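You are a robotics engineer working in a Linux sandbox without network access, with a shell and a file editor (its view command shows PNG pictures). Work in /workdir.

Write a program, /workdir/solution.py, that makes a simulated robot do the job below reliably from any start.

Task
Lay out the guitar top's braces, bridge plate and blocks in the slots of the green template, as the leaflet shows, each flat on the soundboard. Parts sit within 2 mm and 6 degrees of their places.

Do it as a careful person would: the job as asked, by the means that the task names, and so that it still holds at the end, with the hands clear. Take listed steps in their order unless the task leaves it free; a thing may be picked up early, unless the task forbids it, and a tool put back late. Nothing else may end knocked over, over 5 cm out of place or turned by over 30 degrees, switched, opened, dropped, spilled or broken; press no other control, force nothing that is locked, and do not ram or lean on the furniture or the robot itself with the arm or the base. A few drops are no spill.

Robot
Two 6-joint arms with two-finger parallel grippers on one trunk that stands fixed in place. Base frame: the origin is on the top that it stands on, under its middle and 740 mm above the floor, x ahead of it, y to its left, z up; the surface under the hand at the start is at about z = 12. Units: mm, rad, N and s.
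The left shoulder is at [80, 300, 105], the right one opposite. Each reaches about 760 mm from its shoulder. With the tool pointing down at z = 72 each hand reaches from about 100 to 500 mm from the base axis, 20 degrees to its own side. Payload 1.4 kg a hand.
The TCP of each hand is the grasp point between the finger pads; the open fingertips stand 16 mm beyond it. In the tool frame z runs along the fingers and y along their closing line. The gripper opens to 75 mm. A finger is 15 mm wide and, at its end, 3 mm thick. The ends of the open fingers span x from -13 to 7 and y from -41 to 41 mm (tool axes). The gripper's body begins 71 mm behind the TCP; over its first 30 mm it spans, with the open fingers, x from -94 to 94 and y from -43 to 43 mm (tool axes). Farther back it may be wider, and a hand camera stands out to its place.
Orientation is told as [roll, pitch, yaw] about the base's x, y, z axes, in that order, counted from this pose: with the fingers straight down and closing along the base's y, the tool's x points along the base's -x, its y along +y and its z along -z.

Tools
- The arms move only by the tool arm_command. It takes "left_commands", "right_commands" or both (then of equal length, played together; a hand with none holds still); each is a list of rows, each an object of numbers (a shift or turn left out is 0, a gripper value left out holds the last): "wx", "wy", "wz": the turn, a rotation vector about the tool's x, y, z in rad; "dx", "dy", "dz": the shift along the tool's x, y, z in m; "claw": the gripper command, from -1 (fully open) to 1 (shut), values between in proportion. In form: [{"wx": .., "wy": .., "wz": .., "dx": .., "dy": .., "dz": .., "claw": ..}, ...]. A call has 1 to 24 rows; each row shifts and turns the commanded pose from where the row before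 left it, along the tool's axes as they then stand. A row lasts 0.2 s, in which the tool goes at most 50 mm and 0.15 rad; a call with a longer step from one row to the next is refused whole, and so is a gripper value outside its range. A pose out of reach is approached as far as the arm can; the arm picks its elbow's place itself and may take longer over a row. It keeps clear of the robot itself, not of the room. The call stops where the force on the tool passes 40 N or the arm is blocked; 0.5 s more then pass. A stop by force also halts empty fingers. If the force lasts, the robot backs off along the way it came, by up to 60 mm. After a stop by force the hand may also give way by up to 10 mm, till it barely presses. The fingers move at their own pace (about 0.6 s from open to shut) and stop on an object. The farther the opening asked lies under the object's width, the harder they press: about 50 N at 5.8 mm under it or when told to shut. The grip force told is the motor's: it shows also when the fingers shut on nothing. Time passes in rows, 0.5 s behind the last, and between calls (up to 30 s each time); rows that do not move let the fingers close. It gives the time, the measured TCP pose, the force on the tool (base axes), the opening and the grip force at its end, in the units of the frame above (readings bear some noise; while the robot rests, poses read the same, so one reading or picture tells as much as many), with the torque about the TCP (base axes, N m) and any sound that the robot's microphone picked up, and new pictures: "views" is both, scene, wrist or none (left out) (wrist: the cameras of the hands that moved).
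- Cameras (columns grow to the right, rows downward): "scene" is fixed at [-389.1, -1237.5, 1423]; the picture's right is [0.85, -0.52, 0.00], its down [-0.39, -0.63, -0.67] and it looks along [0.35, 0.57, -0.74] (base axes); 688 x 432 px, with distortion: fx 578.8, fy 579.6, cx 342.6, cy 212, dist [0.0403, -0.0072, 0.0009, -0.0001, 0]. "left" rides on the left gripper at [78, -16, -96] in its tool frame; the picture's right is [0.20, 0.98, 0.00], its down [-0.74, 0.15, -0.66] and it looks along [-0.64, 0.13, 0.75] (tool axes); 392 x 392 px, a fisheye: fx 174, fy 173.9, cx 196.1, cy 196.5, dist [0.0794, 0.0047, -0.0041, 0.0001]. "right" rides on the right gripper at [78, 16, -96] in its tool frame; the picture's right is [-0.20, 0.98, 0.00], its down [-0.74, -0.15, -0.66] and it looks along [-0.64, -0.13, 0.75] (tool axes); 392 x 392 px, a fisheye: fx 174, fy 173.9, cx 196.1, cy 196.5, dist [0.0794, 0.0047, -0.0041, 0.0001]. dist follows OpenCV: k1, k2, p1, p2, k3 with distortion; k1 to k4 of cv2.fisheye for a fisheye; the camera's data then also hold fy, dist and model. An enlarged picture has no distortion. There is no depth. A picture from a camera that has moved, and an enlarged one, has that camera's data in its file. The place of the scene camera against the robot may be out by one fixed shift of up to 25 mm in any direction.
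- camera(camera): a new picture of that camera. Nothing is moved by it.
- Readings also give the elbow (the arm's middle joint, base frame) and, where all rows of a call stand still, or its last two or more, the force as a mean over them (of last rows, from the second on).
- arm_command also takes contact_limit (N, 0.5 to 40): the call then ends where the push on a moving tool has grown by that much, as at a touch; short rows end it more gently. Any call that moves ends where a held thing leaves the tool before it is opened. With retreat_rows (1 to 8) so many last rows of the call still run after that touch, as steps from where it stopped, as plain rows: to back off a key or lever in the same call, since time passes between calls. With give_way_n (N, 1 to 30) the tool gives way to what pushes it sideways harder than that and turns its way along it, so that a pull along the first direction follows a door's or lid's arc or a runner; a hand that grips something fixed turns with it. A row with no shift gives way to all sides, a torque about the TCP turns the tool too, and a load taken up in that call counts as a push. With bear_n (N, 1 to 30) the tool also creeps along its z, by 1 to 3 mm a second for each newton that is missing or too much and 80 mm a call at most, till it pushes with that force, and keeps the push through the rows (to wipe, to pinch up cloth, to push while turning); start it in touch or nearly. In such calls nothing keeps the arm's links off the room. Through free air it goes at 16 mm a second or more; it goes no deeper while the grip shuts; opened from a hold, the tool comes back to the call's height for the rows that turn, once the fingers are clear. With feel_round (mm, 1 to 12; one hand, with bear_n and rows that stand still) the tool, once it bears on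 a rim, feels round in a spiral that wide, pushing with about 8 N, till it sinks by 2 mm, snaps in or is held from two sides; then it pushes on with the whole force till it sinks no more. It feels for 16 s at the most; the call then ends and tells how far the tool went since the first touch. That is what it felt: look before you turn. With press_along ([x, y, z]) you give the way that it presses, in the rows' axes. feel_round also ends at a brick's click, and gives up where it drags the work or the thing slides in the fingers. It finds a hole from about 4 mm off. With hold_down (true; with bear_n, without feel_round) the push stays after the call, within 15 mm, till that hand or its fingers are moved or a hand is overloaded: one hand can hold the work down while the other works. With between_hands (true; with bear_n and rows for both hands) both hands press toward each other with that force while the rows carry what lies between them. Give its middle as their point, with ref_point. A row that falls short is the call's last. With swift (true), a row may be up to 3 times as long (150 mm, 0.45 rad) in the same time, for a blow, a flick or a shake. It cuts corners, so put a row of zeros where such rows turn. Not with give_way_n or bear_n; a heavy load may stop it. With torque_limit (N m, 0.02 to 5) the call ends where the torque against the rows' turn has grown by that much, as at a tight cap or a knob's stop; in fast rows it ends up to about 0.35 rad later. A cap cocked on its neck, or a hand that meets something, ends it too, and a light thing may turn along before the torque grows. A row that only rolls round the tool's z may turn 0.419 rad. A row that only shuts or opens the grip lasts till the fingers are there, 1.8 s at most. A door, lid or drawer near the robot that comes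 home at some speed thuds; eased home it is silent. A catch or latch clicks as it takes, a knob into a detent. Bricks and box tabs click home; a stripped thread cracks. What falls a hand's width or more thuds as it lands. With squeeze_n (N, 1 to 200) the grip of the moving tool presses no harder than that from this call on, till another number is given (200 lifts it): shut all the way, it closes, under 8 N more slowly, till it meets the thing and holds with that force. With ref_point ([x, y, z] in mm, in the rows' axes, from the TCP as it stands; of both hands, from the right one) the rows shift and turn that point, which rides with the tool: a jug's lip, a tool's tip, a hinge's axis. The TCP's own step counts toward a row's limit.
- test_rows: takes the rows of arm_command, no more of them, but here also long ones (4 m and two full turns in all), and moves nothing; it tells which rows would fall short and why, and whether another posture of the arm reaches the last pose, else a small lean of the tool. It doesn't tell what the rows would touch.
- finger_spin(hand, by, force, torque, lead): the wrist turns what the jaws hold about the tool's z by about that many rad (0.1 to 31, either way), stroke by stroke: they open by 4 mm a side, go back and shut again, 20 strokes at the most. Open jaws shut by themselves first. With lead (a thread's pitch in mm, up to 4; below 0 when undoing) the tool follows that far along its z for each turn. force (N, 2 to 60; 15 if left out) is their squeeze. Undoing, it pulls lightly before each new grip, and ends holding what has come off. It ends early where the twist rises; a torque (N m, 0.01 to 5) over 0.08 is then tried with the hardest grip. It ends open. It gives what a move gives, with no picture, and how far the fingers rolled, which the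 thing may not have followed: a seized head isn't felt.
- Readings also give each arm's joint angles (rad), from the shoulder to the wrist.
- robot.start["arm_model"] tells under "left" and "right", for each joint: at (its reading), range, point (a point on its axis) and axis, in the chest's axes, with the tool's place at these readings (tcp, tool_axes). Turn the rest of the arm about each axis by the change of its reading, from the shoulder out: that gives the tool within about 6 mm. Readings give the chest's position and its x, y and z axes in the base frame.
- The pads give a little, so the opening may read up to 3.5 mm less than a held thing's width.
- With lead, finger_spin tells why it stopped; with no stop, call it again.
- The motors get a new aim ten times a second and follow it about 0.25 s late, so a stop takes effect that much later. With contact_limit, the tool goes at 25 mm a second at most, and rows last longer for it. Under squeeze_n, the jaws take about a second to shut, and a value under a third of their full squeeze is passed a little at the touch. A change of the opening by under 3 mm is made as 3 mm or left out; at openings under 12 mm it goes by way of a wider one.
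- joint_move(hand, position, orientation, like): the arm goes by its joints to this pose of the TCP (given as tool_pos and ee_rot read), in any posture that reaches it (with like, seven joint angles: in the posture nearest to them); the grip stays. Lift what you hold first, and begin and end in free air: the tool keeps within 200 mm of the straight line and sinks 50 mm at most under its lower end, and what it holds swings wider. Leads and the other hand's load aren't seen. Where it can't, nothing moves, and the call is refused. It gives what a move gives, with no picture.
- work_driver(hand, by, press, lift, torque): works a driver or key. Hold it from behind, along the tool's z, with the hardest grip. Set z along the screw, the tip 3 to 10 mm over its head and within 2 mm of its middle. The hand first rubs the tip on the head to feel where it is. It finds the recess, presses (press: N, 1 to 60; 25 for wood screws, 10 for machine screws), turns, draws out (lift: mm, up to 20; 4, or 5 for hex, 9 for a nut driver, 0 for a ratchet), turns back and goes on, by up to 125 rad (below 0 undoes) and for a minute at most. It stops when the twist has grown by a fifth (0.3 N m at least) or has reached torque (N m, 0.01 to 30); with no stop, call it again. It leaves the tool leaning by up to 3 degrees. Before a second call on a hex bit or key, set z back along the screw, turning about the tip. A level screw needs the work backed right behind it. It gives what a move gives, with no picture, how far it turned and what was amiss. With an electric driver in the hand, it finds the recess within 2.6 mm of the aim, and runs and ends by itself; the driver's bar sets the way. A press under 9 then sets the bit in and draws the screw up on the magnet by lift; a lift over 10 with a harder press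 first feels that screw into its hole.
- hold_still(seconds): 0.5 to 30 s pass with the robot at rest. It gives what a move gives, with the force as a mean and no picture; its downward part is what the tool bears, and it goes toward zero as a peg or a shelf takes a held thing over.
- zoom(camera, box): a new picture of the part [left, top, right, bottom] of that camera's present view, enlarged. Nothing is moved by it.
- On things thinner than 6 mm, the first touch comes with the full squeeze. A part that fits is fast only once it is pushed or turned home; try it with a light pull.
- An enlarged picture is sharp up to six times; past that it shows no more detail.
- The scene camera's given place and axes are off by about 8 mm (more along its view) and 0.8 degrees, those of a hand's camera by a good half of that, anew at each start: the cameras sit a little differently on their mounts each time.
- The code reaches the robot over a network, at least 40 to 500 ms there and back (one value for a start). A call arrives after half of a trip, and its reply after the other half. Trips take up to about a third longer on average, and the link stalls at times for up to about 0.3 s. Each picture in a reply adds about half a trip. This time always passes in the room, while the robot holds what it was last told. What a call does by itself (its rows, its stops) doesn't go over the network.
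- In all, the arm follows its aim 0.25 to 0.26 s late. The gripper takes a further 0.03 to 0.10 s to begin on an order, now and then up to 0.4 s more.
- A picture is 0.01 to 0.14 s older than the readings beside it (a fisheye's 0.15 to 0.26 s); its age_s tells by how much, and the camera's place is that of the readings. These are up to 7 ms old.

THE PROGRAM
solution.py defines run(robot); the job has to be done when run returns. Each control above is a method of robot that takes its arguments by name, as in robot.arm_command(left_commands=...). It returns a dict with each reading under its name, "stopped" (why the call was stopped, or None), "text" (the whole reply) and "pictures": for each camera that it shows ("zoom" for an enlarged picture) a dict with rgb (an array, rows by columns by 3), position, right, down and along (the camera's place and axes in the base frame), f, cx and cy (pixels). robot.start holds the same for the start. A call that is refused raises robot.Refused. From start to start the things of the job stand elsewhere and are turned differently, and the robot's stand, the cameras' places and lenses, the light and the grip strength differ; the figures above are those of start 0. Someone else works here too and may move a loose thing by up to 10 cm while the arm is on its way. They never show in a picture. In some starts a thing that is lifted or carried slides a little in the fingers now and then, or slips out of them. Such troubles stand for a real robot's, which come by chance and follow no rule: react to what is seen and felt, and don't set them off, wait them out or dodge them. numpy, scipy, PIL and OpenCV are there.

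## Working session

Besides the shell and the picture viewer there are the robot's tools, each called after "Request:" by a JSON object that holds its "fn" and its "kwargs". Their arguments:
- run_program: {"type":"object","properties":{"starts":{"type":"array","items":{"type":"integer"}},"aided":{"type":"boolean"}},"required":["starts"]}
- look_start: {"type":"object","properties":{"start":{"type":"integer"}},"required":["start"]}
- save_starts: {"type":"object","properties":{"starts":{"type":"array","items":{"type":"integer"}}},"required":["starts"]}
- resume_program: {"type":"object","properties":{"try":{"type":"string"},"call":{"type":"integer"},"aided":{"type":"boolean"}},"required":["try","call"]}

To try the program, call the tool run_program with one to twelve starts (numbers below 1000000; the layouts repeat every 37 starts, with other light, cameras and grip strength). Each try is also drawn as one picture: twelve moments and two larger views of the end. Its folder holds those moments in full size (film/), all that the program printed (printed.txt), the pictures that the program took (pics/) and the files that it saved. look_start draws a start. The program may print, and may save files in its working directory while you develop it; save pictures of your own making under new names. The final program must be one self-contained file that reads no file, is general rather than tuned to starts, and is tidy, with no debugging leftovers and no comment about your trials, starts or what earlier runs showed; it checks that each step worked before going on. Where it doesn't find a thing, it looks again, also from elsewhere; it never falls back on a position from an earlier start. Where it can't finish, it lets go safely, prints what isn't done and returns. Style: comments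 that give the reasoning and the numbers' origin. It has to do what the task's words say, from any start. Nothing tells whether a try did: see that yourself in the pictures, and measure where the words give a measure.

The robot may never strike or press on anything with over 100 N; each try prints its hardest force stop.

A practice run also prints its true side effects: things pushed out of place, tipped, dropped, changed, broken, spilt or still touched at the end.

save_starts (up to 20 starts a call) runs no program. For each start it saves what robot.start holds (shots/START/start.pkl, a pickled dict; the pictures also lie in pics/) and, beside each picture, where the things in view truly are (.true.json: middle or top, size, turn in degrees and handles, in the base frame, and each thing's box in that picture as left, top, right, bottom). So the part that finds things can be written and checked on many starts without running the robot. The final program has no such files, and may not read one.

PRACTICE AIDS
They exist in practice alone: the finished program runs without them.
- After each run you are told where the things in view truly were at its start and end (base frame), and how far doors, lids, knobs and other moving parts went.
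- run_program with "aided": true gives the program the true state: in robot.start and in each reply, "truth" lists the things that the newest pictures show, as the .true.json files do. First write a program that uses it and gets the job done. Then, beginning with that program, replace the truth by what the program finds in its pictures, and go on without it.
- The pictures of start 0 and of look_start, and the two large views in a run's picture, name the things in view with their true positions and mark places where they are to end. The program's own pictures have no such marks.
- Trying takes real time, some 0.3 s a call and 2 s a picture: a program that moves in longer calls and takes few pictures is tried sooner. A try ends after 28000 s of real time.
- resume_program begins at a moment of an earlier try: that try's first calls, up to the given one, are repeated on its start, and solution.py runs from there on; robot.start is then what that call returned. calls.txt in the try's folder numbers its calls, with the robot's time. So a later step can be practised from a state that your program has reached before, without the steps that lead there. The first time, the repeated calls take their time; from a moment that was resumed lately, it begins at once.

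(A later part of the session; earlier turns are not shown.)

```bash
cd /workdir && cat src/30_vision.py
```

```text
# ----------------------------------------------------------------------------------------------
# Pictures, and fitting a model's edges to them
# ----------------------------------------------------------------------------------------------

FINGERTIP_Z = 16.0  # the fingertips' place along the tool's z
FINGERTIP_X = (-5.0, 7.0)  # the span of their flat end
# A finger's cross-sections, from pictures of it: tool z, tool x of its back edge, its thickness.
FINGER_SECTIONS = np.array([(FINGERTIP_Z, FINGERTIP_X[0], 3), (-14, -37, 8), (-40, -85, 20), (-56, -94, 26)])


def hull_planes(points):
    return np.unique(ConvexHull(points).equations.round(6), axis=0)


def moved_planes(planes, pose):
    return planes @ inverse(pose)


FINGER_PIECES = [hull_planes([(x, y, z) for z, back, thick in pair for x in (back, FINGERTIP_X[1]) for y in (0, thick)])
                 for pair in zip(FINGER_SECTIONS, FINGER_SECTIONS[1:])]
GRIPPER_BODY = hull_planes(list(itertools.product((-94, 7), (-50, 50), (-56, -260))))


def gripper_solids(tool, opening):
    """The gripper as convex pieces, each given by its planes in the base frame."""
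    solids = [moved_planes(GRIPPER_BODY, tool)]
    for side in (-1, 1):
        finger = tool @ np.diag([1, side, 1, 1]) @ shift(y=opening / 2)
        solids += [moved_planes(piece, finger) for piece in FINGER_PIECES]
    return solids


def hidden(eye, points, solids, margin):
    """Which points lie behind or in one of the convex solids, these being grown by the margin."""
    result = np.zeros(points.shape[:-1], bool)
    for planes in solids:
        at_eye = planes[:, :3] @ eye + planes[:, 3] - margin
        fall = at_eye - (points @ planes[:, :3].T + planes[:, 3] - margin)
        crossing = at_eye / np.where(fall == 0, 1e-9, fall)
        result |= np.where(fall >= 0, crossing, 0).max(-1) < np.minimum(np.where(fall < 0, crossing, 1).min(-1), 1)
    return result


def sample(image, pixels, outside=0.0):
    flat = np.ascontiguousarray(pixels.reshape(len(pixels), -1, 2), np.float32)
    values = cv2.remap(image, flat, None, cv2.INTER_LINEAR, borderValue=(outside,) * 4)
    return values.reshape(pixels.shape[:-1] + image.shape[2:])


def greenness(rgb):
    """About 0.2 on the template, 0 on grey and pale things, -0.1 on the bench."""
    return (rgb[..., 1] - rgb[..., 0]) / (rgb[..., 1] + rgb[..., 0] + 20)


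class View:
    """A picture with its lens, and with the state of the arm if a hand's camera took it."""

    def __init__(self, picture, arm=None):
        self.rgb = picture["rgb"].astype(np.float32)
        self.size = np.array(self.rgb.shape[1::-1])
        self.focal = np.array([picture["f"], picture.get("fy", picture["f"])])
        self.centre = np.array([picture["cx"], picture["cy"]])
        self.lens, self.dist = picture.get("model"), picture.get("dist")
        self.pose = frame(np.transpose([picture[axis] for axis in ("right", "down", "along")]), picture["position"])
        self.gripper = []
        self.correction = None  # the motion that has put the template in its known place, if one has
        self.number = picture.get("number")  #DEV
        if arm is not None:
            self.side, self.q, self.opening = arm.side, arm.q, arm.opening
            self.anchor(arm)

    def anchor(self, arm):
        """Set the camera's pose and colour cast by the arm's present calibration."""
        self.bench_hue, self.bench_warmth = arm.bench_hue, arm.bench_warmth
        self.tool = arm.frames(self.q)[-1]
        self.pose = self.tool @ arm.mount
        self.gripper = gripper_solids(self.tool, self.opening)

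    def correct(self, motion):
        if motion is not None:
            self.pose, self.gripper = motion @ self.pose, [moved_planes(solid, motion) for solid in self.gripper]
            self.correction = motion

    @property
    def eye(self):
        return self.pose[:3, 3]

    def project(self, points):
        local = (points - self.eye) @ self.pose[:3, :3]
        if self.lens == "fisheye":
            radius = norm(local[..., :2]) + 1e-9
            angle = np.arctan2(radius, local[..., 2])
            bent = angle * np.polyval([*self.dist[::-1], 1], np.minimum(angle ** 2, 2))
            plane = local[..., :2] * (bent / radius)[..., None]
        else:
            plane = local[..., :2] / np.maximum(local[..., 2:], 1e-3)
            if self.lens is not None:  # the tangential terms come to under half a pixel
                square = np.minimum(dot(plane, plane), 2)[..., None]
                plane = plane * (1 + square * (self.dist[0] + square * self.dist[1]))
        return plane * self.focal + self.centre

    def rays(self, pixels):
        plane = (pixels - self.centre) / self.focal
        radius = norm(plane)[..., None] + 1e-9
        angles = np.linspace(0, 1.35, 400)
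        probes = place(self.pose, np.c_[np.sin(angles), 0 * angles, np.cos(angles)])
        angle = np.interp(radius, (self.project(probes)[:, 0] - self.centre[0]) / self.focal[0], angles)
        return np.concatenate([plane / radius * np.sin(angle), np.cos(angle)], -1) @ self.pose[:3, :3].T

    def on_level(self, pixels, z):
        """Where the pixels' rays meet a level plane."""
        rays = self.rays(pixels)
        return self.eye + rays * ((z - self.eye[2]) / np.minimum(rays[..., 2:], -0.02))

    def framed(self, pixels, border=3):
        inside = ((pixels > border) & (pixels < self.size - 1 - border)).all(-1)
        if self.lens == "fisheye":  # its image circle is 1.2 focal lengths in radius
            inside &= norm(pixels - self.centre) < 1.2 * self.focal[0] - border
        return inside

    def shows(self, points, solids=(), margin=1.5):
        return self.framed(self.project(points)) & ~hidden(self.eye, points, [*self.gripper, *solids], margin)

    def clear_pixels(self, margin):
        """A mask of the pixels that show neither the gripper nor the rim of the lens."""
        coarse = np.stack(np.meshgrid(*(np.arange(1.5, n, 4) for n in self.size)), -1)
        clear = self.framed(coarse, 0) & ~hidden(self.eye, self.eye + 400 * self.rays(coarse), self.gripper, margin)
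        return cv2.resize(clear.astype(np.float32), self.size) > 0.8


class Fit:
    """A fitted pose with its information and mean error, and the count and share of edge points that agree."""

    def __init__(self, pose, agree=np.zeros(0, bool), information=None, error=np.inf):
        self.pose, self.information, self.error = pose, information, error
        self.count = agree.sum()
        self.share = self.count / max(len(agree), 1)


def slope_of(profiles):
    return gaussian_filter1d(profiles, 1.6, axis=1, order=1, mode="nearest")


def find_edges(target, view, pose, reach):
    """Search across each of the target's visible edge points, up to `reach` mm, for its edge.

    Gives the points, the edges' normals and places in the picture (nan if not found), and the
    pixels per mm.
    """
    points, ways, outward = target.edges(view, pose)
    there = place(pose, points)
    pixels = view.project(there)
    normals = unit((view.project(place(pose, points + 0.3 * ways)) - pixels)[:, ::-1] * [1, -1])
    normals *= np.sign(dot(view.project(place(pose, points + 0.3 * outward)) - pixels, normals))[:, None]
    scale = norm(edge_gradient(view, pose, points, normals))
    if len(points) == 0:
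        return points, normals, pixels, scale
    limit = np.clip(reach * scale, 1.5, 40)[:, None]
    steps = np.arange(-np.ceil(limit.max()) - 3, np.ceil(limit.max()) + 3.1, 0.5)
    lines = pixels[:, None] + normals[:, None] * steps[:, None]
    along = normals[:, None, ::-1] * [1, -1]
    profiles = np.mean([sample(view.rgb, lines + aside * along) for aside in (-1.3, 0, 1.3)], 0)
    smooth = gaussian_filter1d(profiles, 1.2, axis=1, mode="nearest")
    slope, plausible = target.judge(profiles, np.roll(smooth, 4, 1), np.roll(smooth, -4, 1))
    peaks = (slope >= np.roll(slope, 1, 1)) & (slope > np.roll(slope, -1, 1)) & (abs(steps) <= limit)
    merit = peaks * plausible * np.sqrt(abs(slope)) / (1 + 2 * (steps / limit) ** 2)
    best, rows = np.clip(merit.argmax(1), 1, len(steps) - 2), np.arange(len(points))
    before, at, after = slope[rows, best - 1], slope[rows, best], slope[rows, best + 1]
    offset = steps[best] + 0.25 * (before - after) / np.minimum(before - 2 * at + after, -1e-6)
    offset[merit.max(1) == 0] = np.nan
    return points, normals, pixels + normals * offset[:, None], scale


def edge_gradient(view, pose, points, normals):
    """Pixels along the normals for each mm that the points move along their own frame's axes."""
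    pixels = view.project(place(pose, points + 0.05 * np.vstack([np.zeros(3), np.eye(3)])[:, None]))
    return dot(pixels[1:] - pixels[0], normals).T / 0.05


def fit_edges(target, views, pose, reaches, spread, expected=None):
    """Move a pose till the target's edges lie on those in the views.

    `reaches` are the search widths of the rounds; `spread` is how far (mm and rad, in its own
    axes) the pose may well lie from the expected one, or the covariance of that. Blur makes bright
    things look larger, so each view has a common offset of its edges as a further unknown.
    """
    expected = pose if expected is None else expected
    covariance = spread if np.ndim(spread) == 2 else np.diag(np.square(spread))
    stiffness = block_diag(inverse(covariance), np.eye(len(views)) / 0.3 ** 2)
    swell = np.zeros(len(views))
    for reach in reaches:
        found = [find_edges(target, view, pose, reach) for view in views]
        scale = np.concatenate([entry[3] for entry in found])
        if len(scale) < 8:
            return Fit(pose)
        # An edge is good to 0.15 px and 0.1 mm. Neighbouring points err alike, so ten count as one.
        noise = np.hypot(0.15, 0.1 * scale)
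        tolerance = np.maximum(3 * noise, reach * scale / 3)
        for _ in range(3):
            rows, errors = [], []
            for k, (view, (points, normals, pixels, _)) in enumerate(zip(views, found)):
                gradient = edge_gradient(view, pose, points, normals)
                rows.append(np.c_[gradient, np.cross(points, gradient), np.eye(len(views))[[k] * len(points)]])
                errors.append(dot(view.project(place(pose, points)) - pixels, normals) + swell[k])
            rows, errors = np.vstack(rows), np.nan_to_num(np.concatenate(errors), nan=1e4)
            weights = 1 / (1 + (errors / tolerance) ** 2) ** 2 / (10 * noise ** 2)
            normal = rows.T @ (rows * weights[:, None]) + stiffness
            strain = np.r_[to_twist(inverse(expected) @ pose), swell]
            step = -np.linalg.solve(normal, rows.T @ (weights * errors) + stiffness @ strain)
            pose, swell = pose @ from_twist(step), swell + step[6:]
    information = inverse(inverse(normal)[:6, :6])
    return Fit(pose, abs(errors) < 3.5 * noise, information, np.minimum(abs(errors) / noise, 5).mean())


class Fingers:
    """The outline of both fingers as their own hand's camera sees it, in the tool's frame."""

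    OUTER = [(7, 3.05, 13.5), (7, 8.1, -14), (7, 16.75, -34)]
    END = [(6.5, 0.6, 16), (6.5, 2.4, 16)]
    PAD_BEHIND = [(4, 0, 16), (-5, 0, 16), (-15, 0.2, 6)]  # the outline where the pad faces the camera
    PAD_FRONT = [(7, -0.1, 14), (7, -0.1, 0)]

    def edges(self, view, pose):
        eye = place(inverse(pose), view.eye)
        samples = []
        for side in (-1, 1):
            pad = self.PAD_BEHIND if side * eye[1] < view.opening / 2 else self.PAD_FRONT
            for line, outward in ((self.OUTER, (0, 1, 0)), (self.END, (0.7, 0, 0.7)), (pad, (0, -1, 0))):
                line = np.array(line, float) + [0, view.opening / 2, 0]
                for a, b in zip(line, line[1:]):
                    for along in np.linspace(0.1, 0.9, 12):
                        samples.append(np.array([a + (b - a) * along, unit(b - a), outward]) * [1, side, 1])
        samples = np.array(samples)
        samples = samples[view.framed(view.project(place(pose, samples[:, 0])))]
        return samples[:, 0], samples[:, 1], samples[:, 2]

    def judge(self, profiles, inner, outer):
        slope = norm(slope_of(profiles))
        grey = np.ptp(inner, axis=-1) < 0.25 * inner.max(-1) + 6
        return slope, grey & (inner.max(-1) < 130) & (outer.max(-1) > inner.max(-1) - 5) & (slope > 1.2)

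    def fit(self, views):
        """The tool's pose in views taken from one place at different openings."""
        # The camera sits up to some 12 mm off its told place: try all shifts that show in a picture.
        tool = views[0].tool
        tip = np.array(self.END[0])
        sight = unit(tip - place(inverse(tool), views[0].eye))
        axes = np.array([sight, (0, 1, 0), unit(np.cross(sight, (0, 1, 0)))])
        span = np.arange(-13, 13.1, 0.8125)
        shifts = np.array(list(itertools.product(span[::2], span, span))) @ axes
        merit = 0
        for view in views:
            points, _, outward = self.edges(view, tool)
            shade = np.log(cv2.GaussianBlur(view.rgb, (0, 0), 1.2) + 10)
            probes = ((points + sign * outward)[1::4, None] + shifts for sign in (-0.9, 0.9))
            inner, outer = (sample(shade, view.project(place(tool, probe)), np.nan) for probe in probes)
            brighter = outer.max(-1) > inner.max(-1)
            merit += np.nan_to_num(brighter * np.tanh(3 * norm(outer - inner)) * (np.ptp(inner, axis=-1) < 0.3)).sum(0)
        start = tool @ shift(*shifts[merit.argmax()])
        return fit_edges(self, views, start, (2, 1.5, 1, 0.7, 0.5), (8, 8, 8, 0.01, 0.01, 0.01), tool)


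class Template:
    """The borders of the template's green: its outline, the sound hole, the empty slots and the seated parts."""

    PLAN_CORNER = np.array([-250, -250])  # of the plans below, which have a cell for each mm

    def __init__(self):
        angles = np.radians(np.arange(0, 360, 15))
        hole = np.c_[SOUND_HOLE[0] + SOUND_HOLE[1] * np.cos(angles), SOUND_HOLE[1] * np.sin(angles)]
        self.rims = [slot.rim for slot in SLOTS] + [hole, OUTLINE]  # green lies to the right of each
        samples = []
        for number, rim in enumerate(self.rims):
            for a, b in zip(rim, np.roll(rim, -1, 0)):
                way, length = unit(b - a), norm(b - a)
                for along in np.linspace(2.2, length - 2.2, max(2, int(length / 4))):
                    samples.append([*(a + way * along), 0, *way, 0, -way[1], way[0], 0, number])
        samples = np.array(samples)
        samples = samples[abs(samples[:, :2]).sum(1) > 9]  # there is no edge where the slots cross
        self.points, self.ways, self.outward = samples[:, :3], samples[:, 3:6], samples[:, 6:9]
        self.rim_numbers = samples[:, 9].astype(int)
        self.solids = []  # what lies loose on it or is held over it
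        self.filled = []  # slots
        polygons = [(rim - self.PLAN_CORNER).round().astype(np.int32) for rim in self.rims]
        *slots, hole, sheet = (cv2.fillPoly(np.zeros((500, 500), np.uint8), [polygon], 1) > 0 for polygon in polygons)
        sheet &= ~hole
        self.beyond_outline = (distance_transform_edt(~sheet) - distance_transform_edt(sheet)).astype(np.float32)
        self.within_green = distance_transform_edt(sheet & ~np.any(slots, 0)).astype(np.float32)

    def look_up(self, plan, points, outside=0.0):
        return sample(plan, points[..., :2] - self.PLAN_CORNER, outside)

    def edges(self, view, pose):
        solids = self.solids + [moved_planes(slot.shape.planes, pose @ slot.seat) for slot in self.filled]
        groups = [self.cut_edges(view, pose, solids), *self.part_edges(view, pose, solids)]
        return [np.vstack(entries) for entries in zip(*groups)]

    def part_edges(self, view, pose, solids):
        """The outlines of the seated parts, where green shows behind them."""
        eye = place(inverse(pose), view.eye)
        for slot in self.filled:
            points, ways, outward = slot.shape.contour(place(inverse(slot.seat), eye))
            points, ways, outward = place(slot.seat, points), ways @ slot.seat[:3, :3].T, outward @ slot.seat[:3, :3].T
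            sight = points + 2.5 * outward - eye
            behind = eye - sight * eye[2] / np.minimum(sight[:, 2:], -1)
            use = (points[:, 2] > 0.5) & (self.look_up(self.within_green, behind) > 1.5)
            use[use] = view.shows(place(pose, behind[use]), solids, 1.0)
            yield points[use], ways[use], -outward[use]

    def cut_edges(self, view, pose, solids):
        sight = place(inverse(pose), view.eye) - self.points
        facing = dot(sight, self.outward)
        # Where the green wall of a cut shows, the green ends at that wall's foot.
        points = self.points - np.outer(facing > 0, SLOT_DEPTH * UP)
        # Leave out slots of which too narrow a strip of floor shows to find its two edges apart.
        floor = np.where(self.rim_numbers < len(SLOTS), 7.8, 20) - SLOT_DEPTH * abs(facing) / sight[:, 2]
        strip = norm(view.project(place(pose, points + self.outward)) - view.project(place(pose, points))) * floor
        use = np.flatnonzero(strip > 3)
        use = use[view.shows(place(pose, points[use]), solids, 2.0)]
        return points[use], self.ways[use], self.outward[use]

    def judge(self, profiles, inner, outer):
        slope = slope_of(profiles[..., 0])
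        return slope, (greenness(inner) > 0.06) & (greenness(outer) < greenness(inner) - 0.05) & (slope > 1.5)

    def search(self, view, middle, span, yaws):
        """Slide the template over the view as seen from above; gives the best pose for each yaw, best first."""
        cell = 3.0
        steps = np.arange(-span - 300, span + 300.1, cell)
        x, y = np.meshgrid(middle[0] + steps, middle[1] + steps)
        ground = np.stack([x, y, np.full(x.shape, TEMPLATE_HEIGHT)], -1)
        blue = np.maximum(view.rgb[..., 2] - view.rgb[..., 1], 0) / (view.rgb[..., 1] + 10)
        green = np.clip(10 * (greenness(view.rgb) - blue / 2) - 0.3, -1, 1) * view.clear_pixels(10)
        plan = sample(green, view.project(ground))
        found = []
        for yaw in yaws:
            stamp = np.zeros((201, 201), np.float32)
            board = [(BOARD[i][0], BOARD[j][1]) for i, j in ((0, 0), (0, 1), (1, 1), (1, 0))]
            for rim, value in [(np.array(board) * 1.12, -1), (OUTLINE, 1)] + [(rim, -1) for rim in self.rims[:-1]]:
                corners = rim @ turn(2, yaw)[:2, :2].T / cell + 100
                cv2.fillPoly(stamp, [corners.round().astype(np.int32)], value)
            _, merit, _, (column, row) = cv2.minMaxLoc(cv2.matchTemplate(plan, stamp, cv2.TM_CCORR))
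            found.append((merit, flat_pose(*ground[row + 100, column + 100], yaw)))
        return [pose for _, pose in sorted(found, key=lambda entry: -entry[0])]

    def find(self, views, guess, doubt):
        """Fit the template to views from one place, when it may well lie `doubt` mm off the guess."""
        spread = np.repeat([doubt, doubt / 200], 3)  # the camera's turn, which does it, has a lever of some 200 mm
        fit = fit_edges(self, views, guess, (5, 3, 1.5, 1), spread)
        if fit.share < 0.7:
            yaws = yaw_of(guess) + np.radians(np.arange(-8, 8.1, 2))
            for start in self.search(views[0], guess[:2, 3], 3 * doubt + 15, yaws)[:3]:
                other = fit_edges(self, views, start, (12, 8, 5, 3, 1.5, 1), spread, guess)
                fit = other if other.share > fit.share else fit
        return fit
```

```bash
cd /workdir && cat src/35_parts.py
```

```text
# ----------------------------------------------------------------------------------------------
# Seeing the wooden parts
# ----------------------------------------------------------------------------------------------

def tint(rgb):
    """A hue that neither shade nor the bench's grain changes: pale wood lies some 0.07 over the bench's."""
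    return np.log(rgb + 5) @ np.array([-0.65, 1, -0.35], np.float32)


def warmth(rgb):
    """On the bench and on pale wood 0.2 to 0.45, as the camera's colour cast has it; on grey things 0.27 less."""
    return np.log(rgb + 5) @ np.array([1, 0, -1], np.float32)


def redness(rgb):
    """On red wood 0.15 or more over the bench's: dark pieces differ by their hue, bright ones by their warmth."""
    return warmth(rgb) / 5 - tint(rgb)


def bleached(rgb, share=0.85):
    """The brightest pixels: in strong light pale wood loses its colour there."""
    return rgb[..., 1] > share * np.percentile(rgb[..., 1], 99.8)


def bench_hued(rgb):
    return abs(tint(rgb) + 0.035) < 0.055


def wood_masks(view):
    """How much each pixel looks like pale wood, red wood and bare bench (0 to 1)."""
    rgb = cv2.GaussianBlur(view.rgb, (0, 0), 0.8 if view.lens else 1.3)
    hue, warm, clear = tint(rgb), warmth(rgb), view.clear_pixels(2)
    bench = clear & (warm > view.bench_warmth - 0.14) & bench_hued(rgb)
    usual_hue, usual_warmth = view.bench_hue, view.bench_warmth
    if bench.mean() > 0.1:  # the work board may pass for the bench, but its hue lies half way to pale wood's
        usual_hue, usual_warmth = min(np.median(hue[bench]), usual_hue + 0.005), np.median(warm[bench])
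    hue, grey = hue - usual_hue, (warm < usual_warmth - 0.17) & ~bleached(rgb)
    pale = np.clip((hue - 0.02) / 0.03, 0, 1) * ~grey * (greenness(rgb) < 0.05)
    red = np.clip(((warm - usual_warmth) / 5 - hue - 0.06) / 0.05, 0, 1)
    return {"pale": (pale * clear).astype(np.float32), "red": (red * clear).astype(np.float32),
            "bench": ((1 - pale) * (1 - red) * (clear & ~grey & (hue < 0.05))).astype(np.float32)}


class Silhouette:
    """The outline of a part, less what the given solids hide."""

    def __init__(self, shape, solids=()):
        self.shape, self.solids = shape, solids

    def edges(self, view, pose):
        points, ways, outward = self.shape.contour(place(inverse(pose), view.eye))
        use = view.shows(place(pose, points), self.solids)
        return points[use], ways[use], outward[use]

    def judge(self, profiles, inner, outer):
        change = slope_of(profiles)
        slope = np.hypot(change.mean(-1), 3 * (change[..., 1] - change[..., 0]))
        if self.shape.wood == "red":
            return slope, (redness(inner) > 0.14) & (redness(inner) - redness(outer) > 0.06)
        step = tint(inner) - tint(outer)
        # A shaded flank runs into its own shadow on the bench, and only the hue tells where.
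        slope = np.hypot(slope, 15 * (145 - np.maximum(inner, outer)[..., 1]).clip(0) * slope_of(tint(profiles)))
        wooden = (abs(tint(inner) - 0.05) < 0.085) & ((warmth(inner) > 0.03) | bleached(inner)) & (slope > 0.6)
        apart = (step > 0.025) | (step < -0.08) | (warmth(inner) - warmth(outer) > 0.12)
        return slope, wooden * np.where(apart, 1, 0.15 * (outer[..., 1] < 0.8 * inner[..., 1]))

    def match(self, view, mask, poses, reach, every=1):
        """For each pose, the share of the outline that has wood `reach` mm inside and none outside."""
        use, outward = self.shape.rim(place_each(inverse(poses), view.eye[None])[:, 0])
        use, outward, points = use[:, ::every], outward[:, ::every], self.shape.edge_points[::every]
        inner, outer = (sample(mask, view.project(place_each(poses, points + way * outward)))
                        for way in (-reach, reach))
        return (use * inner * (1 - outer)).sum(1) / use.sum(1)

    def search(self, view, mask, poses, spread, random):
        """Improve the best of the poses by ever smaller random steps."""
        for scale, reach in ((1, 3), (0.5, 2.5), (0.25, 1.5), (0.12, 1), (0, 0.7)):
            pixels_per_mm = view.focal[0] / norm(poses[0, :3, 3] - view.eye)
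            soft = cv2.GaussianBlur(mask, (0, 0), 0.6 * reach * pixels_per_mm)
            best = poses[np.argsort(-self.match(view, soft, poses, reach, 2))[:5]]
            poses = np.array([*best, *(pose @ from_twist(twist) for pose in best
                                       for twist in random.normal(size=(30, 6)) * spread * scale)])
        return poses[0]

    def refit(self, views, pose, spread, wider, random):
        """Fit it near a pose; if that fits badly, search for it within the wider spread."""
        fit = min((fit_edges(self, views, pose, reaches, spread) for reaches in ((1, 0.6), (4, 2.5, 1.5, 1, 0.6))),
                  key=lambda fit: fit.error)  # the wide reach alone may catch the edge of a slot behind the part
        for _ in range(3):
            if fit.share < 0.85:
                starts = np.array([pose @ from_twist(twist) for twist in random.normal(size=(400, 6)) * wider])
                mask = wood_masks(views[-1])[self.shape.wood]
                start = self.search(views[-1], mask, starts, np.divide(wider, 2), random)
                other = fit_edges(self, views, start, (3, 1.5, 1, 0.6), wider, pose)
                fit = other if other.error < 0.7 * fit.error else fit
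        return fit


class Patch:
    """A patch of wood colour in a view, laid out on the level of what lies on the floor there."""

    def __init__(self, view, wood, pixels, floor):
        self.wood, self.eye, self.floor = wood, view.eye, floor
        self.points = view.on_level(pixels[::len(pixels) // 400 + 1], floor + (7 if wood == "pale" else 20))
        self.middle = self.points.mean(0)
        self.distance = norm(self.middle - self.eye)
        self.area = len(pixels) * (self.distance / view.focal[0]) ** 2

    def gap(self, other):
        """How far most of this patch lies from another of the same wood."""
        return np.median(norm(self.points[::4, None] - other.points[::4]).min(1)) if self.wood == other.wood else np.inf

    def ends(self, random):
        """The ends of its longest straight stretch: two parts that touch make one patch."""
        a, b = self.points[random.integers(len(self.points), size=(2, 80))]
        near = norm(np.cross(self.points[:, None] - a, unit(b - a))) < (11 if self.wood == "pale" else 40)
        points = self.points[near[:, (near.sum(0) * (norm(b - a) > 5)).argmax()]]
        way = np.linalg.svd(points - points.mean(0), full_matrices=False)[2][0]
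        along = (points - points.mean(0)) @ way
        return points.mean(0) + np.outer([along.min(), along.max()], way)


def patches_in(view, wood, where, floors):
    """The patches in a mask that are of a size to be a part. `floors` has the floor's height for each pixel."""
    count, labels, stats, _ = cv2.connectedComponentsWithStats(where.astype(np.uint8))
    patches = [Patch(view, wood, np.argwhere(labels == label)[:, ::-1], floors[labels == label].mean())
               for label in range(1, count) if stats[label, cv2.CC_STAT_AREA] >= 8]
    return [patch for patch in patches if (120 if wood == "pale" else 500) < patch.area < 25000]


def usual_rests(shape):
    """How a part mostly lies: a rotation, a height over the floor, and the doubts of height, roll and pitch."""
    if shape.thin:
        # The narrow flat brace may have slid off its stand and lean against it.
        doubts = [(2, 0.005, 0.02), (2, 0.4, 0.02)] if shape is FLAT_BRACE else [(2, 0.005, 0.005)]
        return [(np.eye(4), lift, doubt) for lift in (0, STAND_HEIGHT) for doubt in doubts]
    return [(stance.pose @ shift(*shape.middle), 0, (2, 0.005, 0.005)) for stance in shape.stances
            if stance.up.sum() > 0 and stance is shape.stances_at(stance.pose)[0]]


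def odd_rests(shape):
    """The same for a part that has fallen across or against other things."""
    if shape.tall:
        return [(rotation, 5, (4, 0.25, 0.25)) for rotation, _, _ in usual_rests(shape) * 3]
    rolls = np.radians([0, 0, 30, 60, 90, 90, 120, 150, 180])
    return [(turn(0, roll), 5, (4, 0.25, 10 / shape.length)) for roll in rolls]


def oddness(pose):
    """A charge on a fit's error for a part that is not level, since most are."""
    return min(4 * (1 - abs(pose[2, 2])), 0.45) + 0.2 * (pose[2, 2] < -0.5)


def recognise(view, mask, patch, shapes, solids, random):
    """Which of the shapes may make a patch in an enlarged view: pairs of a shape and its fit, best first."""
    a, b = patch.ends(random)
    shapes = [shape for shape in shapes if shape.wood == patch.wood
              and (shape.wood == "red" or abs(norm(b - a) - shape.length) < 12 + 0.1 * shape.length + patch.floor)]
    count, heading, found = 300, np.arctan2(b[1] - a[1], b[0] - a[0]), []
    whole = [(a + b) / 2]
    # Two blocks that overlap in the view make one patch, so its halves are tried too.
    sides = np.sign((patch.points - patch.points.mean(0)) @ (b - a))
    halves = [patch.points[sides == side].mean(0) for side in (-1, 1) if patch.wood == "red"]
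    for rests, centres in ((usual_rests, whole), (usual_rests, halves), (odd_rests, whole)):
        for shape, centre in itertools.product(shapes, centres):
            outline = Silhouette(shape, solids)
            for rotation, lift, (sway, roll, pitch) in rests(shape):
                rotation = frame(rotation[:3, :3], (0, 0, 0))
                yaws = heading + np.pi * np.arange(count) + random.normal(0, 4 / shape.length, count)
                if shape.tall:
                    yaws = random.uniform(0, np.pi, count)
                heights = random.normal(patch.floor + lift + abs(rotation[2, :3]) @ shape.size / 2, sway, (count, 1))
                middles = view.eye + (centre - view.eye) * (view.eye[2] - heights) / (view.eye[2] - a[2])
                poses = (flat_pose(*random.normal(middles, (3, 3, 0)).T, yaws) @ turn(1, random.normal(0, pitch, count))
                         @ turn(0, random.normal(0, roll, count)) @ rotation @ shift(*-shape.middle))
                spread = np.array([(2.5, 2.5, sway), (roll / 2, pitch / 2, 4 / shape.length)])
                spread = (spread @ abs(rotation[:3, :3])).ravel()
                start = outline.search(view, mask, poses, spread, random)
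                fit = fit_edges(outline, [view], start, (4, 2, 1.2, 0.8, 0.5), 2 * spread + 0.005)
                if fit.count > 20:
                    found.append((shape, fit))
        found.sort(key=lambda entry: entry[1].error + oddness(entry[1].pose))
        if found and found[0][1].share > 0.8:
            break
    log('recognise', patch.wood, patch.middle.round(), round(norm(b - a)), [(s.name, round(float(f.error), 2), round(float(f.share), 2), pp(f.pose)[2:5].tolist()) for s, f in found[:3]])  #DEV
    keep('recognise', view, patch.points, patch.wood, [(s, f.pose) for s, f in found[:1]], mask.astype(np.float16), patch.floor, solids)  #DEV
    return [(shape, fit) for shape, fit in found if fit.share > 0.55]


def notch_signs(view, pose):
    """How much a cross brace's look changes where a notch may be: (top, foot) by (at -x, at +x)."""
    side = np.sign(place(inverse(pose), view.eye)[1]) * LOWER_CROSS.width / 2
    steps = np.arange(-14, 14.1, 0.5)
    signs = np.zeros((2, 2))
    top = [(y, LOWER_CROSS.height) for y in (-2, 0, 2)] if pose[2, 2] > 0.7 else [(side, z) for z in (10, 11.5, 13)]
    for row, lines in enumerate((top, [(side, z) for z in (3, 4.5, 6)])):
        for column, x in enumerate((NOTCH_X, -NOTCH_X)):
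            points = place(pose, [[(x + step, y, z) for step in steps] for y, z in lines])
            rgb = sample(view.rgb, view.project(points)).mean(0)
            looks = gaussian_filter1d(np.c_[np.log(rgb[:, 1] + 5), 3 * tint(rgb)], 2, axis=0)
            change = norm(looks - np.median(looks[abs(steps) > 8], 0))
            signs[row, column] = np.percentile(change[abs(steps) < 6], 75) - change[abs(steps) > 8].mean()
    return signs
```

```bash
cd /workdir && cat src/60_survey.py
```

```text
# ----------------------------------------------------------------------------------------------
# Getting to know the bench
# ----------------------------------------------------------------------------------------------

class Part:
    """A part of the kit that was found, with its pose in the base frame."""

    def __init__(self, shape, pose, served=False):
        self.shape, self.pose = shape, shape.right_way_up(pose)
        self.served = served  # whether it may lie on or against a stand
        self.slot = None  # once it was seen to sit in one
        self.rubs = 0  # how often it was pushed toward one

    @property
    def stances(self):
        return self.shape.stances_at(self.pose)

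    @property
    def level(self):
        return abs(self.pose[2, :3]).max() > np.cos(0.06)

    @property
    def solid(self):
        return moved_planes(self.shape.planes, self.pose)

    @property
    def corners(self):
        return place(self.pose, self.shape.corners)

    @property
    def lowest(self):
        return self.corners[:, 2].min()

    @property
    def middle(self):
        return place(self.pose, self.shape.middle)


class Survey:
    """Moves the arms about, and finds the template and the parts with the hands' cameras."""

    OVER_BLOCKS = 85.0
    # For the first, second and third close look at a patch: its slant, and the share of an outline that
    # has to fit. The first is strict, to keep other kits' things out; later ones allow for shade and glare.
    CLOSE_LOOKS = ((0.6, 0.8), (-0.5, 0.73), (0.0, 0.62))

    def __init__(self, robot):
        self.robot = robot
        self.arms = [Arm(robot, side) for side in ("left", "right")]
        self.space = Space(self.arms)
        self.parts = self.space.parts
        self.template = Template()
        self.calibration = None
        self.random = self.space.random
        self.patches = []  # of wood colour, not yet explained
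        self.examined = []  # patches that showed no missing part, once for each close look
        self.seen_from = np.full(self.space.bare.shape, np.inf)  # the least distance from which each cell was seen
        self.lost = {}  # by shape, where a part was last missed
        self.spilt = False  # whether a part may have come to lie on the work board

    @property
    def template_pose(self):
        return self.calibration.template_pose

    def other(self, arm):
        return self.arms[arm is self.arms[0]]

    def nearest_first(self, point):
        return sorted(self.arms, key=lambda arm: norm(arm.linkage.foot - point))

    def park(self, arm):
        if norm(arm.q - arm.folded()) > 0.2:
            arm.follow(self.space.route(arm, arm.folded()), rest=0)

    def travel(self, arm, posture, floor=LOW_THINGS):
        """Take an arm to a posture by a free way, with the other one folded away unless it holds out a part."""
        if self.other(arm).part is None:
            self.park(self.other(arm))
        arm.follow(self.space.route(arm, posture, floor), 25 if arm.part else 35)
        if norm((arm.tool - arm.frames(posture)[-1])[:3, 3]) > 5:
            arm.settle()
            arm.follow([posture])

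    def look_at(self, arm, points, distance, toward=UP, spin=None):
        for posture in self.space.viewpoints(arm, np.atleast_2d(points), distance, toward, spin, self.OVER_BLOCKS)[:3]:
            with contextlib.suppress(Setback):
                return self.travel(arm, posture, self.OVER_BLOCKS)
        raise Setback("no place to look from")

    def look_round(self, arm):
        """Swing a folded arm round, and note the free space and the bench's colour. Gives the views."""
        views, cells = [], self.space.cells
        for azimuth in np.linspace(1.5, -0.9, 5):
            arm.follow([arm.folded(azimuth, 1.5)])
            views.append(arm.look())
        arm.follow([arm.folded()], rest=0)
        around = cells[(norm(cells - arm.linkage.foot) < 500) & (cells[..., 0] > 0)]
        colours = np.vstack([sample(view.rgb, view.project(around))[view.shows(around)] for view in views])
        bench = colours[bench_hued(colours)]
        if len(bench):
            arm.bench_hue, arm.bench_warmth = np.median(tint(bench)), np.median(warmth(bench))
        for view in views:
            view.anchor(arm)
            self.space.carve(view, doubt=0.08)  # an uncalibrated hand is some degrees off
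        return views

    def begin(self):
        """Fold the arms, look all round, and calibrate on the template."""
        if self.calibration: return  #DEV
        for arm in self.arms:
            mounted = arm.find_mount()
            drawn_in = arm.FOLDED + arm.q * [1, 0, 0, 0, 0, 1]
            arm.follow([drawn_in, arm.folded()])
            if not mounted and not arm.find_mount():
                raise Setback(f"the {arm.side} camera does not show its fingers")
        sweep = [(arm, view) for arm in self.arms for view in self.look_round(arm)]
        self.space.refresh()
        scene = View(self.robot.camera(camera="scene")["pictures"]["scene"])
        for view in [scene, *sorted((view for _, view in sweep), key=lambda v: -(greenness(v.rgb) > 0.15).sum())[:3]]:
            if self.calibrate(self.template.search(view, (300, 0), 600, np.radians(np.arange(0, 360, 4)))[0]):
                break
        else:
            raise Setback("the template was not found")
        self.space.forget()
        self.space.refresh(self.template_pose)
        for arm, view in sweep:
            view.anchor(arm)
            self.take_in(view)
            keep('sweep', view)  #DEV

    def calibrate(self, guess):
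        """Sight the template with both arms from several sides. Tells whether it is where guessed."""
        self.calibration = Calibration(self.arms, guess)
        for arm in self.nearest_first(guess[:3, 3]):
            inward = unit(arm.linkage.foot - guess[:3, 3])
            for distance, slant, spin in ((350, 0.5, 0), (240, 0.3, 1.5), (300, 0.9, -1.5), (220, 0.3, 0)):
                pose = self.template_pose
                with contextlib.suppress(Setback):
                    self.look_at(arm, place(pose, (20, 0, 0)), distance, unit(UP + slant * inward), spin)
                    view = arm.zoom(place(pose, self.template.points), least=0.5)
                    self.calibration.add(view, self.sight_template([view], 45))
                    self.calibration.solve()
            if not self.calibration.sightings[arm.side]:
                return False
        return True

    def sight_template(self, views, doubt=5):
        self.template.solids = [part.solid for part in self.parts if part.slot is None]
        self.template.filled = [part.slot for part in self.parts if part.slot]
        fit = self.template.find(views, self.template_pose, doubt)
        keep('sight', views, fit)  #DEV
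        log('sight', views[0].side, fit.share, fit.count, tw(inverse(self.template_pose) @ fit.pose))  #DEV
        if fit.share < 0.6 or fit.count < 50:
            raise Setback("the template does not show")
        return fit

    def pin(self, views):
        """Correct views from one place so that they show the template just where it is known to be."""
        motion = self.template_pose @ inverse(self.sight_template(views).pose)
        for view in views:
            view.correct(motion)

    def floor_under(self, points, margin=0.0):
        """The height of the bench, or of the work board or the template for points within `margin` mm of these."""
        beyond = self.template.look_up(self.template.beyond_outline, place(inverse(self.template_pose), points), 1e3)
        on_board = self.space.distance_to_board(points) < margin
        return np.select([beyond < margin, on_board], [TEMPLATE_HEIGHT, BOARD_HEIGHT])

    def within_reach(self, points):
        return (np.min([norm(points - arm.linkage.foot) for arm in self.arms], 0) < 760) & (points[..., 0] > -30)

    def solids(self, but=None):
        """What may hide a part: the other parts, the hand that holds it, the work board, and the walls of a slot."""
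        board = [(x, y, z) for x, y in itertools.product(*np.transpose(BOARD)[:2]) for z in (0, BOARD_HEIGHT)]
        sheet = [(x, y, z) for x, y in OUTLINE[::4] for z in (0, TEMPLATE_HEIGHT - 3.5)]
        under = self.template_pose @ shift(z=-TEMPLATE_HEIGHT)
        return ([part.solid for part in self.parts if part is not but]
                + [solid for arm in self.arms if arm.part for solid in gripper_solids(arm.tool, arm.opening)]
                + [moved_planes(hull_planes(points), under) for points in (board, sheet)])

    def wood_in(self, view, where=True):
        """A view's wood masks, and the patches in it that belong to no known part.

        The work board has wood colours of its own, so only a view that is pinned to it is searched there.
        """
        masks, pinned = wood_masks(view), view.correction is not None
        pixels = np.stack(np.meshgrid(*map(np.arange, view.size)), -1)
        bottom, middle, top = (view.on_level(pixels, z) for z in (0, BOARD_HEIGHT, TEMPLATE_HEIGHT))
        floors = np.where(self.floor_under(top, 3) == TEMPLATE_HEIGHT, TEMPLATE_HEIGHT, self.floor_under(middle, 3))
        plain = where & (floors == 0) & (self.floor_under(bottom, 3) == 0)  # where no wood is to be expected
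        if pinned:
            board = (floors == BOARD_HEIGHT) & (self.floor_under(middle, -2) == BOARD_HEIGHT) & view.clear_pixels(2)
            if board.any():  # it has the parts' hue, but is darker
                brighter = view.rgb[board, 1] > 1.2 * np.median(view.rgb[board, 1])
                masks["pale"][board] *= brighter | bleached(view.rgb, 0.93)[board]
            green = self.template.look_up(self.template.within_green, place(inverse(self.template_pose), top)) > 2
            plain |= board | green
        mm_per_pixel, patches = norm(middle - view.eye) / view.focal[0], []
        for wood in ("pale", "red"):
            wooden = masks[wood] > 0.5
            new = wooden & (plain | (floors > 0) * (pinned and wood == "red"))
            for part in self.parts:
                new[new] = ~hidden(view.eye, bottom[new], [part.solid], 2 if part.slot else 4)
            seeds = distance_transform_edt(new) > np.maximum(1, 1.2 / mm_per_pixel) * pinned  # less slivers at edges
            masks[wood][wooden & ~new] = 0.5
            if seeds.any():  # a patch is followed 6 mm into the wood that belongs there, and across the slots
                span = 14 * pinned
                around = distance_transform_edt(~seeds) * mm_per_pixel < 6 + span
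                near = distance_transform_edt(around) * mm_per_pixel > span
                patches += patches_in(view, wood, wooden & near & (plain | pinned), floors * pinned)
        return masks, [patch for patch in patches if self.within_reach(patch.middle)
                       and (pinned or np.median(self.space.distance_to_board(patch.points)) > 7)]

    def take_in(self, view):
        """Note the free space, the bare bench and the wood that a wide view shows. Gives the wood's patches."""
        if self.spilt and norm(view.eye - self.template_pose[:3, 3]) < 450:
            with contextlib.suppress(Setback):
                self.pin([view])
        cells, (masks, patches) = self.space.cells, self.wood_in(view, ground_mask(view))
        distances = norm(cells - view.eye)
        better = ((distances < np.minimum(2.2 * view.eye[2], np.maximum(self.seen_from, 330)))
                  & (sample(view.clear_pixels(10).astype(np.float32), view.project(cells)) > 0.9))
        around = np.array([(x, y, 0) for x in (-3.3, 0, 3.3) for y in (-3.3, 0, 3.3)])
        if better.any():
            self.space.bare[better] = sample(masks["bench"], view.project(cells[better][:, None] + around)).min(1) > 0.5
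            self.seen_from[better] = distances[better]
        self.space.carve(view)
        self.space.refresh(self.template_pose)
        self.patches += patches
        keep('take_in', view, [(p.wood, p.points) for p in patches])  #DEV
        return patches

    def explained(self, patch):
        loose = [part.solid for part in self.parts if part.slot is None]
        return hidden(patch.eye, patch.points, loose, 6 + patch.distance / 40).mean() > 0.8

    def look_with_either(self, points, distance, toward=UP):
        """Look at points with the nearer empty hand, or else with the other. Gives the arm that does."""
        for arm in self.nearest_first(points.mean(0)):
            if arm.part is None:
                with contextlib.suppress(Setback):
                    self.look_at(arm, points, distance, toward)
                    return arm
        raise Setback("no place to look from")

    def side_view(self, a, b, slant, lengthwise=0.0):
        """The way from which to see the top and the handier side and end of a part that lies from a to b."""
        inward = min((arm.linkage.foot - (a + b) / 2 for arm in self.arms), key=norm)
        inward *= np.sign(norm(inward) - 230)  # close to its foot an arm can only look from farther out
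        across, along = (way * np.sign(dot(way, inward)) for way in (unit(np.cross(b - a, UP)), unit(b - a)))
        return unit(UP + slant * across + lengthwise * along)

    def same_patch(self, patch, others):
        """The one of the other patches that shows the same thing."""
        near = [other for other in others if patch.gap(other) < 30 and not self.explained(other)]
        if not near:
            raise Setback("the patch has gone")
        return min(near, key=patch.gap)

    def look_closely(self, patch, slant):
        """Gives the arm that has looked at a patch, its view, and the missing shapes that fit, each with its fit."""
        for spare in (0, 50, 100):  # step back while the patch runs out of the picture
            a, b = patch.ends(self.random)
            ends = np.array([a, b]) + np.outer((-spare, spare), unit(b - a))
            arm = self.look_with_either(ends, 190 + 0.3 * norm(ends[1] - ends[0]), self.side_view(a, b, slant))
            overview = arm.look()
            wide = self.same_patch(patch, self.take_in(overview))
            view = arm.zoom(grown(np.vstack([wide.points, ends]) if spare else wide.points, 12))
            view.correct(overview.correction)
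            masks, patches = self.wood_in(view)
            close = self.same_patch(wide, patches)
            patch.points = close.points
            if view.shows(grown(close.ends(self.random), 5)).all():
                shapes = dict.fromkeys(LOWER_CROSS if shape.notch else shape for shape in self.missing() + [SPACER])
                return arm, view, recognise(view, masks[patch.wood], close, shapes, self.solids(), self.random)
        raise Setback("the patch runs out of the picture")

    def examine(self, patch, slant, least):
        """Find out what makes a patch, and add it to the known parts if it is a missing one."""
        self.examined.append(patch)
        arm, view, found = self.look_closely(patch, slant)
        if not found or found[0][1].share < least:
            return
        part = Part(found[0][0], found[0][1].pose)
        if part.shape is not SPACER and (part.pose[2, 2] < 0.98 or patch.floor > 1):
            # What seems to have toppled, or to lie on the work board, has to look so from another side too.
            arm, second, again = self.look_closely(patch, 0.0 if slant else 0.6)
            spread, rivals = (3, 3, 3, 0.02, 0.02, 0.02), {}
            for other, entries in ((second, found), (view, again)):
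                for shape, fit in entries[:3]:
                    check = Silhouette(shape, self.solids()).refit([other], fit.pose, spread, spread, self.random)
                    if fit.share + check.share > 2 * least:
                        rivals[Part(shape, fit.pose)] = (fit.error + check.error) / 2 + oddness(fit.pose)
            log('confirmed', [(p.shape.name, round(float(e), 2), pp(p.pose)[2:5]) for p, e in rivals.items()])  #DEV
            if not rivals:
                return
            part = min(rivals, key=rivals.get)
        if part.shape.notch:
            part = self.tell_cross_brace(arm, part)
        if part.shape is SPACER:
            self.examined += [patch] * (len(self.CLOSE_LOOKS) - 1)
        elif part.shape in self.missing():
            self.examined.pop()  # what is left of the patch is another thing
            self.adopt(arm, part)

    def adopt(self, arm, part):
        on_bench = not self.floor_under(part.corners).any()
        part.served = on_bench and part.shape.thin
        if on_bench and part.level and not part.served and part.lowest < 8:
            self.calibration.add_level(arm, part.middle * [1, 1, 0] + part.lowest * UP, 3)
        self.parts.append(part)
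        self.space.flat |= part.shape.distance(place(inverse(part.pose), self.space.cells)) < 30
        self.space.refresh(self.template_pose)

    def lose(self, part):
        """Forget a part that is not where it was thought to be."""
        self.parts.remove(part)
        self.lost[part.shape] = part.middle
        self.space.bare &= part.shape.distance(place(inverse(shift(z=-part.lowest) @ part.pose), self.space.cells)) > 30

    def doubt(self, point, radius):
        """Forget what was seen of the bench round a point, so that a search looks there again."""
        self.spilt |= self.space.distance_to_board(point) < radius
        self.seen_from[norm((self.space.cells - point)[..., :2]) < radius] = np.inf
        self.examined = [patch for patch in self.examined if norm(patch.middle - point) > radius + 70]
        self.patches = []

    def tell_cross_brace(self, arm, part):
        """Which cross brace lies there and in which pose, by its notch. One in its foot shows only from aslant."""
        places = place(part.pose, [(NOTCH_X, 0, 8), (-NOTCH_X, 0, 8)])
        for slant in (None, 0.9, -0.9):
            if slant:
                arm = self.look_with_either(places, 190, self.side_view(*places, slant))
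            view = arm.zoom(grown(places, 20))
            outline = Silhouette(part.shape, self.solids())
            seen = fit_edges(outline, [view], part.pose, (4, 2, 1), (0.1, 3, 1, 0.01, 0.01, 0.01))
            signs = notch_signs(view, seen.pose)
            log('notch', signs.ravel(), pp(seen.pose))  #DEV
            keep('notch', view, seen.pose)  #DEV
            second, first = np.sort(signs.ravel())[-2:]
            face, end = np.unravel_index(signs.argmax(), (2, 2))
            if first > max(0.08, 2.5 * second):
                return Part((LOWER_CROSS, UPPER_CROSS)[face], part.pose @ turn(2, np.pi * end))
        raise Setback("the notch of a cross brace does not show")

    def missing(self):
        shapes = [slot.shape for slot in SLOTS]
        for part in self.parts:
            shapes.remove(part.shape)
        return shapes

    def search(self, shapes, near=None):
        """Look for missing parts of these shapes.

        Look twice at each patch of wood, then where the bench was seen worst, then at each patch again.
        """
        cells = self.space.cells
        for _ in range(80):
            woods = {shape.wood for shape in self.missing() if shape in shapes}
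            self.patches = [patch for patch in self.patches if not self.explained(patch)]
            if not woods:
                break
            here = min((arm.tool[:3, 3] for arm in self.arms), key=lambda point: point[2]) if near is None else near
            looks = {patch: sum(patch.gap(other) < 15 or patch is other for other in self.examined)
                     for patch in self.patches if patch.wood in woods}
            fewest = min(looks.values(), default=len(self.CLOSE_LOOKS))
            on_bench = (distance_transform_edt(~self.space.bare) < 6) | (self.floor_under(cells) > 0)
            on_bench &= self.within_reach(cells)
            poorly_seen = cv2.blur((on_bench & (self.seen_from > 380)).astype(np.float32), (15, 15)) * on_bench
            with contextlib.suppress(Setback):
                if fewest > 1 and poorly_seen.max() > 0.04:
                    target = cells.reshape(-1, 3)[(poorly_seen / (norm(cells - here) + 200)).argmax()]
                    self.seen_from[(norm(cells - target) < 80) & (self.seen_from > 380)] = 380
                    log('explore', target)  #DEV
                    self.take_in(self.look_with_either(target[None], 260).look())
                elif fewest < len(self.CLOSE_LOOKS):
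                    nearest = min((patch for patch in looks if looks[patch] == fewest),
                                  key=lambda patch: norm(patch.middle - here) + patch.distance)
                    self.examine(nearest, *self.CLOSE_LOOKS[fewest])
                else:
                    break
        self.calibration.solve()
```

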